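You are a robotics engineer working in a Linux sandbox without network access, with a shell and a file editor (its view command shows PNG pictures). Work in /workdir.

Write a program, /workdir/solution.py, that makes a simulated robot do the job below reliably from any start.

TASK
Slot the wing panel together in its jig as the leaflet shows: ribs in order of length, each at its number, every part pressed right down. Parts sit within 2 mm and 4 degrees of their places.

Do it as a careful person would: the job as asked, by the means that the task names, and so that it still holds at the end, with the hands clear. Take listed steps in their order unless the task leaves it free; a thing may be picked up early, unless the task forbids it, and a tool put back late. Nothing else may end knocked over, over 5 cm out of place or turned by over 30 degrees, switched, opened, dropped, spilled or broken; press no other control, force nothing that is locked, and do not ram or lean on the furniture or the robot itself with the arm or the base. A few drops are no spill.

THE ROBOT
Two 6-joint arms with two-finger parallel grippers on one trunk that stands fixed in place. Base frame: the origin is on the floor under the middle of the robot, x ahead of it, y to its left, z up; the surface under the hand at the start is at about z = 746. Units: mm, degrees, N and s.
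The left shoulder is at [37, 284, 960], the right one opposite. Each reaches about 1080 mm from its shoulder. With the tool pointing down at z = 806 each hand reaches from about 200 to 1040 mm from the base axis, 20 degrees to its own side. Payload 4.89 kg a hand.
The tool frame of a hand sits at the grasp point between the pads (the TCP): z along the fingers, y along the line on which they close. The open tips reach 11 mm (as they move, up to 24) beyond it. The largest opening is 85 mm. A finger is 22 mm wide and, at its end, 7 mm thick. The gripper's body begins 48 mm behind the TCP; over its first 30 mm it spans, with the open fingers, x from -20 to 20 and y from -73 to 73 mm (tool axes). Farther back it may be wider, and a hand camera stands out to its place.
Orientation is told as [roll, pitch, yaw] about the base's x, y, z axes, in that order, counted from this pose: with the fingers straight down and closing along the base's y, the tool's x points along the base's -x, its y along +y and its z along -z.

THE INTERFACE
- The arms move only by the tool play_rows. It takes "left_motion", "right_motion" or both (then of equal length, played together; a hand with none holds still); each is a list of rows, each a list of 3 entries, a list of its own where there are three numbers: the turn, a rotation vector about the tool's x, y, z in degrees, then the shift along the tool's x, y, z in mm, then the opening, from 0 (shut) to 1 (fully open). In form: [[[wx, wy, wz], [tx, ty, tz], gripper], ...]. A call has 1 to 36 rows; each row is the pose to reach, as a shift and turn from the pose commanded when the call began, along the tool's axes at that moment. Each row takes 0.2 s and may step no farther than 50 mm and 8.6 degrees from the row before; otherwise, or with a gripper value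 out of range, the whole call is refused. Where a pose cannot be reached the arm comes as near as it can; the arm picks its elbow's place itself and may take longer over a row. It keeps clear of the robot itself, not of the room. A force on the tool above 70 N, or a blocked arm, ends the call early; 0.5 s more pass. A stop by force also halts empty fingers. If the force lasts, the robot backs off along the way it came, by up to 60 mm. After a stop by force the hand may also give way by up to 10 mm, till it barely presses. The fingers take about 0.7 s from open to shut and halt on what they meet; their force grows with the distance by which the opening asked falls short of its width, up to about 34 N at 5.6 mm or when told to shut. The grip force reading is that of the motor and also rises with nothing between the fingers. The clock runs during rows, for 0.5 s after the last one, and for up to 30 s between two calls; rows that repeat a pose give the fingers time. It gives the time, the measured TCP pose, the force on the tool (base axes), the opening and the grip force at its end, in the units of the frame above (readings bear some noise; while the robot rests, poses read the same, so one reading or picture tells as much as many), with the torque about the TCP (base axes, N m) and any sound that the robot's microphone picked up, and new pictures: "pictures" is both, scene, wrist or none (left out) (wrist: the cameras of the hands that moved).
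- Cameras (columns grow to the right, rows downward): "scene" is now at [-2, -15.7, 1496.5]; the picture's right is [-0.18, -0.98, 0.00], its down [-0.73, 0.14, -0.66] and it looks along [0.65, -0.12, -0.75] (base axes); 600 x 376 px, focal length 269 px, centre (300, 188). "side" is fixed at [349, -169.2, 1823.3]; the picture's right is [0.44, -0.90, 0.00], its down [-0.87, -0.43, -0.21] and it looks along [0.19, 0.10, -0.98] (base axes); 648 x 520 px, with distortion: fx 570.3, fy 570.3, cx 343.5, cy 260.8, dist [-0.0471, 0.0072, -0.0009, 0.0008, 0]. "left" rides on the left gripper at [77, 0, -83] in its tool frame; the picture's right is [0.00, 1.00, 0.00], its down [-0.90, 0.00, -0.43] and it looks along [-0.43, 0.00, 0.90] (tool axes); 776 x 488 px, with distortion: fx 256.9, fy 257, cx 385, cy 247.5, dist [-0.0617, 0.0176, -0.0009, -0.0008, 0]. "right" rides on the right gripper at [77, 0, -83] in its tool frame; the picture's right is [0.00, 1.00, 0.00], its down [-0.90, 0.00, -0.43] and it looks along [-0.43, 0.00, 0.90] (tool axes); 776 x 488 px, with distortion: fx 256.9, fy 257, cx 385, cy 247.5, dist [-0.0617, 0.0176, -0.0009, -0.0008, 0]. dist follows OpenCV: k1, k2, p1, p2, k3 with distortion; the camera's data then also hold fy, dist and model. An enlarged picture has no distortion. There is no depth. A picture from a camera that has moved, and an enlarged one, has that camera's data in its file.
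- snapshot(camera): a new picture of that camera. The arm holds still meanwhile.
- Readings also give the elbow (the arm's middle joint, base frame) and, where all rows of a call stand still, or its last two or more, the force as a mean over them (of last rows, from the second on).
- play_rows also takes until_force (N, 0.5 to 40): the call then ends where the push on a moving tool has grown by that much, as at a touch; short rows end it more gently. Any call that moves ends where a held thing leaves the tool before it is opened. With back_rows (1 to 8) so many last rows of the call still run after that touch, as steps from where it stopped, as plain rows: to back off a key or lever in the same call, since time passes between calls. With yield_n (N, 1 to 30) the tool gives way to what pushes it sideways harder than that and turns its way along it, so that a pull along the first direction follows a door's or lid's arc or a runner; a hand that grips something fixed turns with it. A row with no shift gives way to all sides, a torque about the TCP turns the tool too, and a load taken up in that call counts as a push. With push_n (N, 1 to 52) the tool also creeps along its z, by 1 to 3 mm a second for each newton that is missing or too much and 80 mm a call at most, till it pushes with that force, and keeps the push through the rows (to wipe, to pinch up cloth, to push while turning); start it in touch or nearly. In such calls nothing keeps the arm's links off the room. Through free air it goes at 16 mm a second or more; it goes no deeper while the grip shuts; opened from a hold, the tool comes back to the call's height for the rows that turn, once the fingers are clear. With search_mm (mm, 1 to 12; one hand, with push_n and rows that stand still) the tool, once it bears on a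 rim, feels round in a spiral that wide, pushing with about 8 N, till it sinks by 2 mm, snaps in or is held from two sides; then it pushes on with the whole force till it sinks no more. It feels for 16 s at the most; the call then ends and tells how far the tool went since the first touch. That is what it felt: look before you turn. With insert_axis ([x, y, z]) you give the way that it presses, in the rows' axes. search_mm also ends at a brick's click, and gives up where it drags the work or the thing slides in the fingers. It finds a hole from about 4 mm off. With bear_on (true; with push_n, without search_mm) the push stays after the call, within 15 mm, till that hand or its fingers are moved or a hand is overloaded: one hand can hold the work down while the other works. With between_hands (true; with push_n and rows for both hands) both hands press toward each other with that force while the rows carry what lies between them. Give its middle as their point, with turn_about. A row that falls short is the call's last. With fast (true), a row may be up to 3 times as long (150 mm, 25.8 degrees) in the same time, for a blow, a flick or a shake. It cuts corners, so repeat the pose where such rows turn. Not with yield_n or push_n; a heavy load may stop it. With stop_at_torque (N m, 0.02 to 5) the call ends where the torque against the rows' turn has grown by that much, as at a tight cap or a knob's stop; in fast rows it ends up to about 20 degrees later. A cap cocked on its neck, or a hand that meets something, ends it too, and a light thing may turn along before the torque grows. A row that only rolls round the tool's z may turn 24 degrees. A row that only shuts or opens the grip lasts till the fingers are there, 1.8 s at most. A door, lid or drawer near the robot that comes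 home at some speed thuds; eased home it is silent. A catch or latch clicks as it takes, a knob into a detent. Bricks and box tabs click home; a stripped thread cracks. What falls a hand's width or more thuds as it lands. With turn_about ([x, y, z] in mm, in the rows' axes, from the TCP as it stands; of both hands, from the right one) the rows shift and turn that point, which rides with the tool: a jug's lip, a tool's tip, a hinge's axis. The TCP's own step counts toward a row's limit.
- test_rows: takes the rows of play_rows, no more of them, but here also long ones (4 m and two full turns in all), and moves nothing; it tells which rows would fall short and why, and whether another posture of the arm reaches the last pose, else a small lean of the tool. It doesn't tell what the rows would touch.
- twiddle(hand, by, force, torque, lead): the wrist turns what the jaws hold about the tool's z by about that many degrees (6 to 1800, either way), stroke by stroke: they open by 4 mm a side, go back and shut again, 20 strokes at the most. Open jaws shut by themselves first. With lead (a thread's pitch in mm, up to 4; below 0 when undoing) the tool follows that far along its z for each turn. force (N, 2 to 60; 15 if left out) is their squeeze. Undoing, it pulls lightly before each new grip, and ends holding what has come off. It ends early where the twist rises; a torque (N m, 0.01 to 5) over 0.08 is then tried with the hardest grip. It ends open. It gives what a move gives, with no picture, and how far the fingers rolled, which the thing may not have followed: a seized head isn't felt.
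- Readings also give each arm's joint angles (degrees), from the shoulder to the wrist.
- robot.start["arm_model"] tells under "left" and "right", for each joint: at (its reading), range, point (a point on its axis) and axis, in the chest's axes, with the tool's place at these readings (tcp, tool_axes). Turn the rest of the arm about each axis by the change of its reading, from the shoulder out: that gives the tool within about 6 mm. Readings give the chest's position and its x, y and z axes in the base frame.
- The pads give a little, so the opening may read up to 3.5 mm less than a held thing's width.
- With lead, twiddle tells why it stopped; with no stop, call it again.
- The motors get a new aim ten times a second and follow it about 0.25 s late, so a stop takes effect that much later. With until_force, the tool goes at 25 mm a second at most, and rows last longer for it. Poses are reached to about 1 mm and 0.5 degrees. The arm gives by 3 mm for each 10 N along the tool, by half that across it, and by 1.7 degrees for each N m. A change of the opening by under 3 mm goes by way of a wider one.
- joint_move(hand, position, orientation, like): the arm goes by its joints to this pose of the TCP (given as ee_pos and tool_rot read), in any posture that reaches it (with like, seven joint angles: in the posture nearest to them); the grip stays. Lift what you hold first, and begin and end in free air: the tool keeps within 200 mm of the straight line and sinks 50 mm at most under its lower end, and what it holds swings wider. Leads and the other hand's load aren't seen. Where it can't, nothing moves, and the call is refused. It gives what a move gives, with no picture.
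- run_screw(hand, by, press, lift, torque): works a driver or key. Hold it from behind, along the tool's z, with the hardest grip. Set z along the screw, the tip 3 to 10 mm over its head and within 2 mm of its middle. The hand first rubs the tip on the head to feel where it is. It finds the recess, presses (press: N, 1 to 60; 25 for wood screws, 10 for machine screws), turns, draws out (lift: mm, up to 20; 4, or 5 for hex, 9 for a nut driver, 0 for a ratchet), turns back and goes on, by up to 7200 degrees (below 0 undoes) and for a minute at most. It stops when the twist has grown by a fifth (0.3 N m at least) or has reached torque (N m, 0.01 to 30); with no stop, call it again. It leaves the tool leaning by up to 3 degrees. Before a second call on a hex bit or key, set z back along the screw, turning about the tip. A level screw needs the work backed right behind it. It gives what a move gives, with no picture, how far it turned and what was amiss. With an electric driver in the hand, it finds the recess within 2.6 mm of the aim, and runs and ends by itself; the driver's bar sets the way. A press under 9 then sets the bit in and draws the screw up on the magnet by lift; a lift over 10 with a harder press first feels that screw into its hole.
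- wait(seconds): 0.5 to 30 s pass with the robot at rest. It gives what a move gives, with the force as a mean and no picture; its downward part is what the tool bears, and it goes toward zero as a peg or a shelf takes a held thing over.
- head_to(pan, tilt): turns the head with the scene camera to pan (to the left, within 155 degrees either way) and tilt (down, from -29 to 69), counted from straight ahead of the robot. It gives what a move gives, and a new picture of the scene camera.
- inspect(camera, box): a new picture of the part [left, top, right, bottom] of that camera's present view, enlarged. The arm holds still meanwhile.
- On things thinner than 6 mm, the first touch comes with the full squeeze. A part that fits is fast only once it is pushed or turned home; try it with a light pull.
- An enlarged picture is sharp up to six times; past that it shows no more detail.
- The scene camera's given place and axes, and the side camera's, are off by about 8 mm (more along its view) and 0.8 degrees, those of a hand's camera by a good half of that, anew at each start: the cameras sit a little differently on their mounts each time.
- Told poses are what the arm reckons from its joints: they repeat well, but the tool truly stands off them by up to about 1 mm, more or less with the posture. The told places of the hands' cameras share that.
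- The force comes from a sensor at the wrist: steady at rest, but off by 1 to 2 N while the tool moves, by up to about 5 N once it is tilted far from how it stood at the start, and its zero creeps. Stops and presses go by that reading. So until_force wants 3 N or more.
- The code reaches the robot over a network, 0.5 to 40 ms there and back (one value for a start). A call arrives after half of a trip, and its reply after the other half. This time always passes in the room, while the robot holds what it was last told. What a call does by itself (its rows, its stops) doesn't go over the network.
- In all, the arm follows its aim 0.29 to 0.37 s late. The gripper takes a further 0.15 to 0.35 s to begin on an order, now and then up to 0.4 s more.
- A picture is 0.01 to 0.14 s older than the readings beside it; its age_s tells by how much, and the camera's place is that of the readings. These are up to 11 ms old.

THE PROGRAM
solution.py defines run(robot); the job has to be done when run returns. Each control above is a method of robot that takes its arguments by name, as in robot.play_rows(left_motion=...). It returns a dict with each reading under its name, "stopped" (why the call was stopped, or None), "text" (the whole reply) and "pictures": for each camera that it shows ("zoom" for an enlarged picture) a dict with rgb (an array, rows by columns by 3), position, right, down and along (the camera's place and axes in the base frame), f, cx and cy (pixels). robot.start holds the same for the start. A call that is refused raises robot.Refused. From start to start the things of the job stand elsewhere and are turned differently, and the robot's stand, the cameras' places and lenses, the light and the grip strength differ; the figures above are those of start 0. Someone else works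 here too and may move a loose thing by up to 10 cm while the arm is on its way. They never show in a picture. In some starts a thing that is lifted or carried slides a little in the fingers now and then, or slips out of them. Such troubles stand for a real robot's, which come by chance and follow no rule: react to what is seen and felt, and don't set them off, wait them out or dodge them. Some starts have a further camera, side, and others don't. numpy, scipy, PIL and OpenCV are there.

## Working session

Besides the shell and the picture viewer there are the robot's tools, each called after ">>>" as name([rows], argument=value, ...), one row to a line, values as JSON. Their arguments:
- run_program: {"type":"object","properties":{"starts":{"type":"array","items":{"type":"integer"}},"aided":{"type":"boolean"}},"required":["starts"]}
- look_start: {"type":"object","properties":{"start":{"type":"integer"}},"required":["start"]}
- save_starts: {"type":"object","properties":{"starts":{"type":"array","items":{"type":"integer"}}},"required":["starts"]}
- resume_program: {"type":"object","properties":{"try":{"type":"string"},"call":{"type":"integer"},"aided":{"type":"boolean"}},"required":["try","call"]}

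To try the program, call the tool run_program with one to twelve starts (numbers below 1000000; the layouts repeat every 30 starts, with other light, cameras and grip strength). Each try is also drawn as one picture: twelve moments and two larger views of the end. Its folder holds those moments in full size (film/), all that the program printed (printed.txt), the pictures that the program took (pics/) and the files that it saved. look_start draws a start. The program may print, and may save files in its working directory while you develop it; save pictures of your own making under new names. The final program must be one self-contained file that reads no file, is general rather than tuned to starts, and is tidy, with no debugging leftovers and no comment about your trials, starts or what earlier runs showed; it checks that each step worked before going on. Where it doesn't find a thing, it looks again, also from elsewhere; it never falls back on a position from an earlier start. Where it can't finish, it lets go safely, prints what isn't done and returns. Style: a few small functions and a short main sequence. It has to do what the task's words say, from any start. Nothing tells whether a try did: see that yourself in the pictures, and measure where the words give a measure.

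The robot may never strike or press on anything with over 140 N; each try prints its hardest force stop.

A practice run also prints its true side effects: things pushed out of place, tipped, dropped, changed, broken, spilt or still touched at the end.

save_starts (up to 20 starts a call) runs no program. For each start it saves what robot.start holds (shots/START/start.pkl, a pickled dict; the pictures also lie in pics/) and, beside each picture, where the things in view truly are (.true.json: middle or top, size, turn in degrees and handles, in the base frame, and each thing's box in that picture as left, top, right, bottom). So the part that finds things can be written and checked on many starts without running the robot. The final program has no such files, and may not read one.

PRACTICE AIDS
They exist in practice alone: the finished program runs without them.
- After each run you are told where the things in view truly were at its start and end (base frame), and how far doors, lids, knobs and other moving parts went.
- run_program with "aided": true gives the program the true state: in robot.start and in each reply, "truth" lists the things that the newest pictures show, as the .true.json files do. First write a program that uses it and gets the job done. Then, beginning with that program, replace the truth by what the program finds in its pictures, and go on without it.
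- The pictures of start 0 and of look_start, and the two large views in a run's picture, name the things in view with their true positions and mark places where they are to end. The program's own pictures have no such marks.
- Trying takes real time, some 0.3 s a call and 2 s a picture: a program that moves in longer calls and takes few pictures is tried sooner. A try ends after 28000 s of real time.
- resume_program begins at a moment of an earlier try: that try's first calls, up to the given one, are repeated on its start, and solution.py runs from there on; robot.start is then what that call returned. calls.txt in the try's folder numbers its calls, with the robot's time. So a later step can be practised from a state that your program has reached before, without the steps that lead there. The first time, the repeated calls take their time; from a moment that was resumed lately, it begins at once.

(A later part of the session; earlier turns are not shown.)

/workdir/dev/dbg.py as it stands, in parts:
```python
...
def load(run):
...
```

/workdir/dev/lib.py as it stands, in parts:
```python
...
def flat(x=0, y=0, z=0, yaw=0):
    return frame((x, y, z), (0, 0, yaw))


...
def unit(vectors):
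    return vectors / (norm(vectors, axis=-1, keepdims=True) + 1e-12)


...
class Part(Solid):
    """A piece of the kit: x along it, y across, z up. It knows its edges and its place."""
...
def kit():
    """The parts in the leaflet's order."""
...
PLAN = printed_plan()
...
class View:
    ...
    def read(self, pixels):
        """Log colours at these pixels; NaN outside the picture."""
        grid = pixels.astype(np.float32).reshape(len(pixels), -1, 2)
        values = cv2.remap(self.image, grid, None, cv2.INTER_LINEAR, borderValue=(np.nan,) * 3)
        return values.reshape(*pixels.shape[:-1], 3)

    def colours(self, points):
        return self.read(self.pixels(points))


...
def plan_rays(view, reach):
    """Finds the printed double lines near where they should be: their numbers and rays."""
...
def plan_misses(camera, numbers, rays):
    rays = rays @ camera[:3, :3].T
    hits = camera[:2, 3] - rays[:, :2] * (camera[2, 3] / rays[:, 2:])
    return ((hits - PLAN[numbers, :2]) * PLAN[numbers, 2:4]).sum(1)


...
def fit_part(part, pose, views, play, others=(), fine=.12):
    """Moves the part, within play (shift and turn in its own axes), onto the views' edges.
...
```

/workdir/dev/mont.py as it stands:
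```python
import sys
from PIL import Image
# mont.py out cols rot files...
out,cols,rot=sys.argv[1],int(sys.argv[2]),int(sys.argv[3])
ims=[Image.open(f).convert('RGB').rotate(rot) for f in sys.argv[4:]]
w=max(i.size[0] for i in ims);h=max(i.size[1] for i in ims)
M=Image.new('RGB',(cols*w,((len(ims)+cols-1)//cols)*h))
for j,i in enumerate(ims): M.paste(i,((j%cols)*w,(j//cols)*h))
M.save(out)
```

View /workdir/pics/s.png

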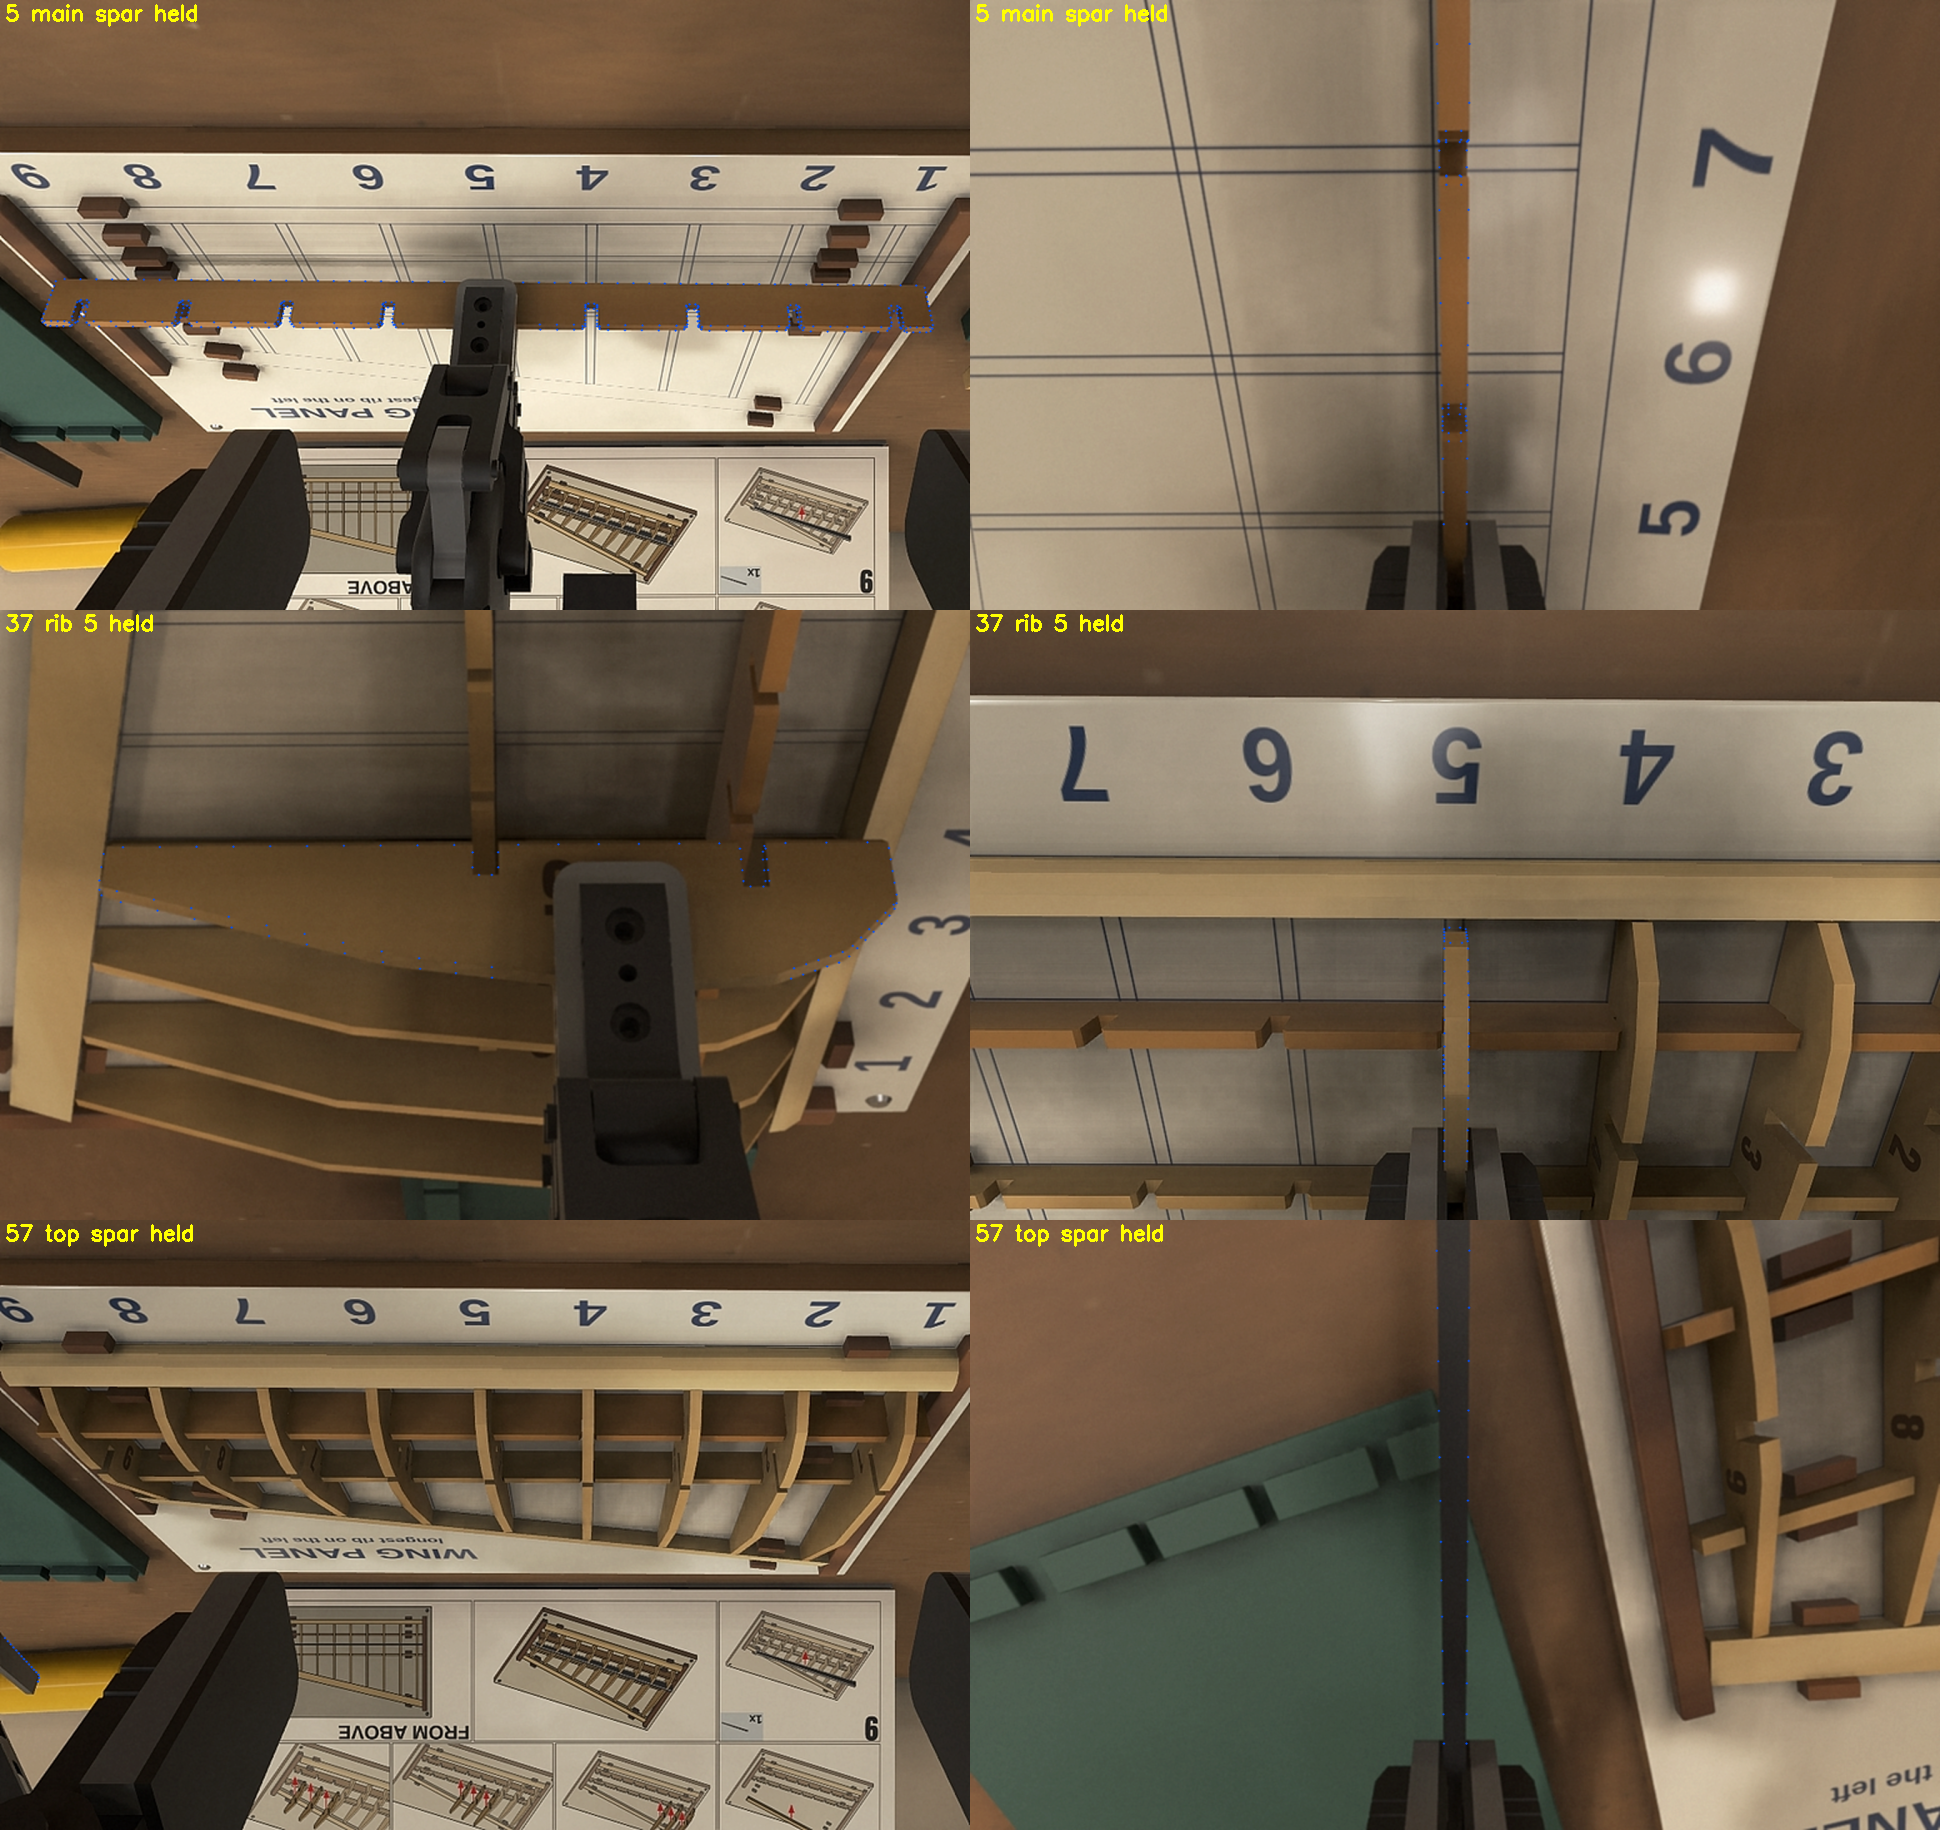

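```bash
cd /workdir/dev; cat > t2.py <<'E'
exec(open('/workdir/dev/lib.py').read()); exec(open('/workdir/dev/dbg.py').read())
for run in ('010_start2','010_start15'):
    L=load('../runs/'+run)
    vs=[v for e in L for v in e['views'] if e['tag'] in('survey','main spar held','main spar after','rear spar held','rear spar after','rib 1 look','rib 2 look','rear spar look','main spar look')]
    def strength(v,pts,d):
        n=np.cross(d,unit(v.eye-pts)); n=unit(n)
        s=np.linalg.norm(v.eye-pts,axis=1,keepdims=True)/v.focal[0]*.8
        a=v.colours((pts+n*s)[:,None])[:,0]; b=v.colours((pts-n*s)[:,None])[:,0]
        g=np.nan_to_num(norm(a-b,axis=1)); return (g/(g+.4)).sum()
    for sg,x1 in ((1,190),(-1,110)):
        xs=np.arange(-5,x1,3.)
        ys=np.arange(160,182,.25); zs=np.arange(-2,12.1,.25)
        S=np.array([[sum(strength(v,np.c_[xs,xs*0+sg*y,xs*0+z],[1,0,0]) for v in vs) for z in zs] for y in ys])
        from scipy.ndimage import maximum_filter
        pk=np.argwhere((S==maximum_filter(S,7)))
        pk=sorted(pk,key=lambda p:-S[tuple(p)])[:5]
        print(run,sg,[(ys[a],zs[b],int(S[a,b])) for a,b in pk])
        yy=sg*np.arange(167.5,175,.5)
        X=np.arange(-40,215,.5); s=np.array([sum(strength(v,np.c_[yy*0+x,yy,yy*0+8],[0,1,0]) for v in vs) for x in X])
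        pk=np.argwhere(s==maximum_filter(s,9))[:,0]; print('  ends',[(X[i],int(s[i])) for i in sorted(pk,key=lambda i:-s[i])[:5]])
E
python t2.py 2>&1 | sed 's/np.float64//g'
```

```text
010_start2 1 [((163.25), (3.5), 367), ((174.5), (6.5), 365), ((176.75), (3.5), 353), ((166.25), (-0.5), 336), ((177.75), (8.0), 322)]
  ends [((211.0), 97), ((207.0), 93), ((199.0), 74), ((-17.0), 50), ((-36.5), 48)]
010_start2 -1 [((176.25), (4.5), 209), ((176.0), (6.0), 201), ((165.75), (6.25), 199), ((163.75), (1.5), 186), ((174.75), (7.0), 184)]
  ends [((120.0), 67), ((212.5), 62), ((-37.5), 56), ((-17.5), 55), ((116.5), 50)]
010_start15 1 [((163.5), (4.0), 396), ((174.75), (6.75), 382), ((176.5), (4.75), 380), ((177.75), (8.5), 358), ((166.25), (0.25), 353)]
  ends [((206.5), 98), ((198.0), 91), ((213.5), 86), ((-17.5), 61), ((-37.5), 42)]
010_start15 -1 [((176.0), (5.5), 221), ((165.75), (7.25), 216), ((163.5), (2.5), 205), ((168.25), (12.0), 183), ((161.5), (0.25), 182)]
  ends [((119.0), 101), ((194.0), 68), ((212.0), 62), ((206.5), 57), ((-18.0), 52)]
```

```bash
cd /workdir/dev; cat > t2.py <<'E'
exec(open('/workdir/dev/lib.py').read()); exec(open('/workdir/dev/dbg.py').read())
def fence(y,x1,h=6.5):
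    l=(x1+17.5)/2
    return Part('fence',flat(l-17.5,y),[(-l,0),(l,0),(l,h),(-l,h)],10)
F=[fence(171,206.5),fence(-171,119.5)]
for run in ('010_start2','010_start15'):
    L=load('../runs/'+run); P=kit(); K={p.name:p for p in P}
    for e in L:
        if not e['tag'].endswith(('held','after')): continue
        part=K[e['tag'].rsplit(' ',1)[0]]
        others=[(p,p.place) for p in P[:P.index(part)]]+[(part,e['pose'])]
        out=[]
        for v in e['views']:
            for m in (P[:2] if 'rib' in part.name else F):
                t0=time.time()
                pose,a,b=fit_part(m,m.place,[v],[0,2,0,0,0,0],[o for o in others if o[0] is not m])
                d=pose[:3,3]-m.place[:3,3]
                out.append('%5.2f(%.2f)'%(d[0]+d[1],a))
            if 'rib' not in part.name:
                n,r=plan_rays(v,2); ms=plan_misses(v.pose,n,r); k=PLAN[n,3]==1
                out.append('plan y %.2f n%d x %.2f'%(np.median(ms[k]),k.sum(),np.median(ms[PLAN[n,2]==1])))
            out.append('|')
        print('%-20s'%e['tag'],*out, (e['pose'][:3,3]-part.place[:3,3]), '%.2f'%(time.time()-t0))
E
python t2.py 2>&1 | grep -v -i "warn\|ret\b"
```

```text
  return _methods._mean(a, axis=axis, dtype=dtype,
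main spar held       -0.75(0.98)  0.68(0.98) plan y 0.35 n105 x -0.82 |  0.00(0.00)  0.00(0.00) plan y 0.12 n41 x 0.44 | [-1.28 -0.26 11.29] 0.02
main spar after      -0.80(0.96)  0.46(1.00) plan y 0.25 n104 x -0.71 | [ 0.1   0.08 -0.48] 0.04
rear spar held       -1.05(0.83)  0.60(0.95) plan y 0.22 n81 x -0.89 |  0.00(0.00)  0.00(0.00) plan y 0.22 n46 x 0.14 | [-1.66  0.02 12.18] 0.02
rear spar after      -0.92(0.93)  0.68(0.96) plan y 0.09 n85 x -0.68 | [-0.02 -0.25 -0.68] 0.04
leading edge held    -0.85(0.96)  0.71(0.95) plan y 0.19 n65 x -1.03 |  0.00(0.00)  0.00(0.00) plan y 0.12 n28 x -0.03 | [ 1.02  1.4  11.51] 0.02
leading edge after   -0.95(0.91)  0.56(0.95) plan y 0.10 n59 x nan | [ 0.23 -0.55  3.2 ] 0.04
trailing edge held   -0.68(0.95)  0.60(0.85) plan y 0.17 n65 x nan |  0.00(0.00)  0.00(0.00) plan y -0.19 n30 x nan | [-1.33 -0.5  10.39] 0.02
trailing edge after  -0.80(0.88)  0.77(0.94) plan y 0.20 n66 x 0.55 | [-0.34  0.3  -0.71] 0.03
rib 1 held            0.60(0.90)  0.08(1.00) |  0.60(0.92) -0.08(0.95) | [-0.99  0.47 22.77] 0.02
rib 1 after           0.08(0.98)  0.03(1.00) | [-0.35 -0.4   0.11] 0.02
rib 2 held            0.20(0.98)  0.03(1.00) |  0.00(0.97) -0.08(0.90) | [-1.19 -0.01 23.1 ] 0.02
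rib 2 after           0.06(0.98)  0.00(1.00) | [-0.3  -0.11 -0.6 ] 0.02
rib 3 held            0.32(0.97)  0.20(1.00) | -0.20(0.97) -0.40(0.95) | [-0.99 -0.58 21.42] 0.02
rib 3 after          -0.12(0.98) -0.15(1.00) | [-0.3  -0.25 -0.  ] 0.02
rib 4 held            0.20(0.95)  0.12(1.00) | -0.03(0.96) -0.08(0.95) | [-0.39  0.39 21.56] 0.03
rib 4 after           0.40(0.96)  0.32(0.97) | [ 0.44 -0.05 -0.15] 0.02
rib 5 held            0.20(0.92)  0.12(1.00) |  0.28(0.99) -0.12(0.93) | [-0.55 -0.18 23.13] 0.03
rib 5 after           0.08(0.96) -0.03(1.00) | [-0.06 -0.4  -0.06] 0.02
rib 6 held           -0.15(0.91) -0.25(1.00) | -0.23(0.97) -0.32(0.93) | [-0.8   0.47 21.5 ] 0.03
rib 6 after          -0.17(0.94) -0.20(0.97) | [-0.32 -0.38 -0.05] 0.02
rib 7 held            0.00(0.90) -0.08(0.97) | -0.37(0.97) -0.80(0.93) | [-0.99  0.22 23.39] 0.02
rib 7 after          -0.08(0.96) -0.17(1.00) | [-0.19 -0.32 -0.  ] 0.02
rib 8 held            0.03(0.94) -0.08(1.00) | -0.28(0.97) -0.68(0.85) | [ 0.78  0.13 19.04] 0.02
rib 8 after           0.43(0.88)  0.28(1.00) | [ 0.6  -0.25 -0.09] 0.02
rib 9 held            0.48(0.86)  0.32(1.00) | -0.17(1.00) -0.31(0.89) | [ 1.49 -0.21 22.5 ] 0.02
rib 9 after          -0.12(0.96) -0.20(0.97) | [-0.3  -0.3  -0.25] 0.02
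top spar held        -1.83(0.77)  0.40(0.88) plan y 1.14 n15 x 0.29 |  0.00(0.00)  0.09(0.86) plan y nan n0 x nan | [  61.35 -232.28   33.45] 0.04
top spar after       -1.60(0.74)  0.48(0.88) plan y 0.60 n3 x nan | [ 0.02 -0.49 -0.59] 0.03
main spar held        0.08(0.93) -0.40(0.98) plan y 0.37 n107 x 0.59 |  0.00(0.00)  0.00(0.00) plan y 0.15 n45 x 0.20 | [-1.11  0.32 12.89] 0.01
main spar after       0.00(0.97) -0.52(1.00) plan y 0.31 n103 x 0.89 | [0.15 0.3  0.32] 0.03
rear spar held       -0.28(0.96) -0.39(1.00) plan y 0.17 n81 x 0.31 |  0.00(0.00)  0.00(0.00) plan y 0.57 n54 x -0.14 | [-0.28 -0.35 13.  ] 0.01
rear spar after      -0.28(0.94) -0.48(1.00) plan y 0.16 n84 x 0.24 | [-0.05  0.14  0.22] 0.03
leading edge held    -0.25(0.94) -0.51(1.00) plan y 0.21 n58 x 0.71 |  0.00(0.00)  0.00(0.00) plan y 0.26 n28 x 0.35 | [-0.56  0.38 12.97] 0.01
leading edge after   -0.26(0.97) -0.48(1.00) plan y 0.24 n50 x nan | [-0.22  0.63  0.22] 0.03
trailing edge held   -0.14(0.98) -0.52(0.95) plan y 0.14 n63 x 1.25 |  0.00(0.00)  0.00(0.00) plan y 0.16 n30 x nan | [-0.81 -0.3  13.04] 0.01
trailing edge after  -0.25(0.92) -0.37(1.00) plan y 0.15 n65 x nan | [-0.1   0.26  0.46] 0.02
rib 1 held           -0.20(0.95) -0.08(1.00) |  0.03(0.93)  0.12(0.94) | [-0.08 -0.15 22.13] 0.02
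rib 1 after           0.00(0.91) -0.03(1.00) | [ 0.3  -0.45 -0.15] 0.02
rib 2 held           -0.08(0.95) -0.12(1.00) |  0.15(0.96)  0.00(0.90) | [-0.76 -0.05 21.3 ] 0.02
rib 2 after           0.03(0.89)  0.00(1.00) | [ 0.15 -0.35 -0.34] 0.02
rib 3 held           -0.37(0.95) -0.40(0.96) |  0.48(0.98)  0.28(0.90) | [-0.87 -0.34 20.66] 0.02
rib 3 after          -0.45(0.98) -0.45(1.00) | [-0.56 -0.15 -0.55] 0.02
rib 4 held           -0.37(1.00) -0.40(1.00) |  0.31(0.92)  0.08(0.94) | [-1.34 -0.04 22.08] 0.03
rib 4 after          -0.12(0.91) -0.40(1.00) | [-0.4  -0.4  -0.25] 0.02
rib 5 held           -0.60(0.94) -0.83(1.00) |  0.23(1.00)  0.28(0.96) | [-1.29 -0.37 21.88] 0.03
rib 5 after          -1.80(0.57) -0.80(0.83) | [ 0.3  -0.1  -1.26] 0.02
rib 6 held           -1.65(0.57) -0.72(0.93) | -1.20(0.60)  0.08(0.89) | [-1.14 -0.43 21.48] 0.03
rib 6 after          -0.48(0.88) -0.80(1.00) | [-0.69 -0.1  -0.43] 0.02
rib 7 held           -0.52(0.97) -0.80(1.00) |  0.12(0.94) -0.28(0.93) | [ 0.74  0.22 21.19] 0.03
rib 7 after          -1.48(0.68) -0.97(0.81) | [-0.04  0.2  -1.61] 0.02
rib 8 held           -1.83(0.69) -1.28(0.88) | -0.51(0.90) -0.14(0.89) | [-0.05 -0.29 20.28] 0.02
rib 8 after          -2.00(0.68) -1.23(0.84) | [-0.26 -0.05 -0.74] 0.02
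rib 9 held           -1.89(0.74) -1.12(0.92) | -0.88(0.92) -0.40(0.89) | [-0.1   0.41 26.25] 0.02
rib 9 after          -0.92(0.90) -1.17(0.90) | [-0.98  0.    0.02] 0.02
top spar held        -1.08(0.81)  0.85(0.75) plan y 0.73 n13 x 0.82 |  0.00(0.00) -0.25(0.91) plan y nan n0 x nan | [  61.14 -239.41   34.18] 0.04
top spar after       -1.35(0.79) -0.46(0.95) plan y 0.19 n5 x 1.15 | [-0.3  -1.72 -0.03] 0.03
```

```bash
cd /workdir; python - <<'E'
import json,glob,numpy as np
for s in range(30):
    T={}
    for f in glob.glob(f'shots/{s}/pics/*.true.json'):
        d=json.load(open(f)); d=d if isinstance(d,list) else d.get('things',d)
        for t in d: T[(t['name'],tuple(t['size']))]=t
    m=[t for k,t in T.items() if k[0]=='main spar'][0]
    o=np.array(m['centre'][:2])+[-120,232]
    out=[]
    for (n,sz),t in T.items():
        c=np.array(t['centre'][:2])-o
        home={'rear spar':-263,'top spar':-294,'leading edge strip':-327,'trailing edge strip':-366}.get(n)
        if home and (abs(c[1]-home)>2 or abs(c[0]-120)>2): out.append('%s %s y%d z%s t%s'%(n[:4],c.astype(int),t['yaw'],t['foot_top_z'][0]-752,t['tilt']))
    print(s,o.astype(int),'; '.join(out))
E
```

```text
Traceback (most recent call last):
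  File "<stdin>", line 6, in <module>
KeyError: 'size'
```

```bash
cd /workdir; python - <<'E'
import json,glob,numpy as np
for s in range(30):
    T={}
    for f in glob.glob(f'shots/{s}/pics/*.true.json'):
        d=json.load(open(f)); d=d if isinstance(d,list) else d.get('things',d)
        for t in d:
            if 'size' in t and 'centre' in t: T[(t['name'],tuple(t['size']))]=t
    m=[t for k,t in T.items() if k[0]=='main spar'][0]
    o=np.array(m['centre'][:2])+[-120,232]
    out=[]
    for (n,sz),t in T.items():
        c=np.array(t['centre'][:2])-o
        home={'rear spar':-263,'top spar':-294,'leading edge strip':-327,'trailing edge strip':-366}.get(n)
        if home and (abs(c[1]-home)>2 or abs(c[0]-120)>2): out.append('%s %s y%d z%s t%s'%(n[:4],c.astype(int),t['yaw'],t['foot_top_z'][0]-752,t['tilt']))
    print(s,o.astype(int),'; '.join(out))
print(set(k[0] for k in T))
E
```

```text
0 [ 540 -180] rear [ 59 -23] y-34 z0.0 t0
1 [540 -30] rear [-26  62] y-2 z0.0 t0
2 [590  20] 
3 [540 -80] rear [ 28 -62] y40 z0.0 t0
4 [640 -80] rear [  6 -42] y-108 z0.0 t0
5 [590  20] 
6 [540  20] rear [  48 -436] y172 z-12.0 t0
7 [640 -80] 
8 [540 -30] rear [  61 -440] y177 z-12.0 t0
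9 [590 -80] 
10 [540 -30] rear [ 53 -20] y12 z0.0 t0; top  [ 100 -294] y0 z0.0 t0
11 [540 -80] rear [ 12 -71] y-22 z0.0 t0
12 [640 -30] 
13 [ 590 -180] rear [93 15] y-32 z0.0 t0
14 [ 640 -180] rear [ 23 -27] y164 z0.0 t0
15 [540 -80] rear [ 32 -21] y-135 z0.0 t0; lead [ 189 -427] y-176 z-12.0 t0
16 [540  20] rear [ 167 -197] y-1 z-12.0 t0
17 [540 -80] rear [36 78] y-9 z0.0 t0
18 [540 -80] rear [103 -11] y-31 z0.0 t0
19 [590 -30] rear [ 95 -73] y-171 z0.0 t0; lead [ 206 -435] y-172 z-12.0 t0
20 [540 -80] rear [ 85 -51] y28 z0.0 t0
21 [ 590 -130] lead [ 21 -76] y174 z0.0 t0
22 [540 -30] rear [ 58 -20] y51 z0.0 t0; top  [ 130 -294] y0 z0.0 t0
23 [590  20] 
24 [540 -80] rear [38 50] y-36 z0.0 t0
25 [590  20] lead [-7  3] y-13 z0.0 t0
26 [590 -30] rear [  87 -156] y-3 z0.0 t0; lead [ 182 -441] y-5 z-12.0 t0
27 [540 -30] rear [ 49 -48] y155 z0.0 t0; top  [ 115 -205] y0 z-12.0 t0; lead [ 178 -451] y10 z-12.0 t0
28 [590 -80] rear [113 -10] y33 z0.0 t0
29 [640 -80] rear [68 -8] y137 z0.0 t0
{'wing rib', 'main spar', 'leading edge strip', 'rear spar', 'top spar', 'trailing edge strip', 'leaflet'}
```

```bash
cd /workdir; python dev/mont.py pics/m.png 2 180 shots/16/pics/*right.png shots/27/pics/*right.png shots/26/pics/*right.png shots/23/pics/*left.png; python -c "
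from PIL import Image
i=Image.open('pics/m.png'); i.resize((int(i.size[0]*1.25),int(i.size[1]*1.25)),Image.LANCZOS).save('pics/m.png')"
```

```text
(no output)
```

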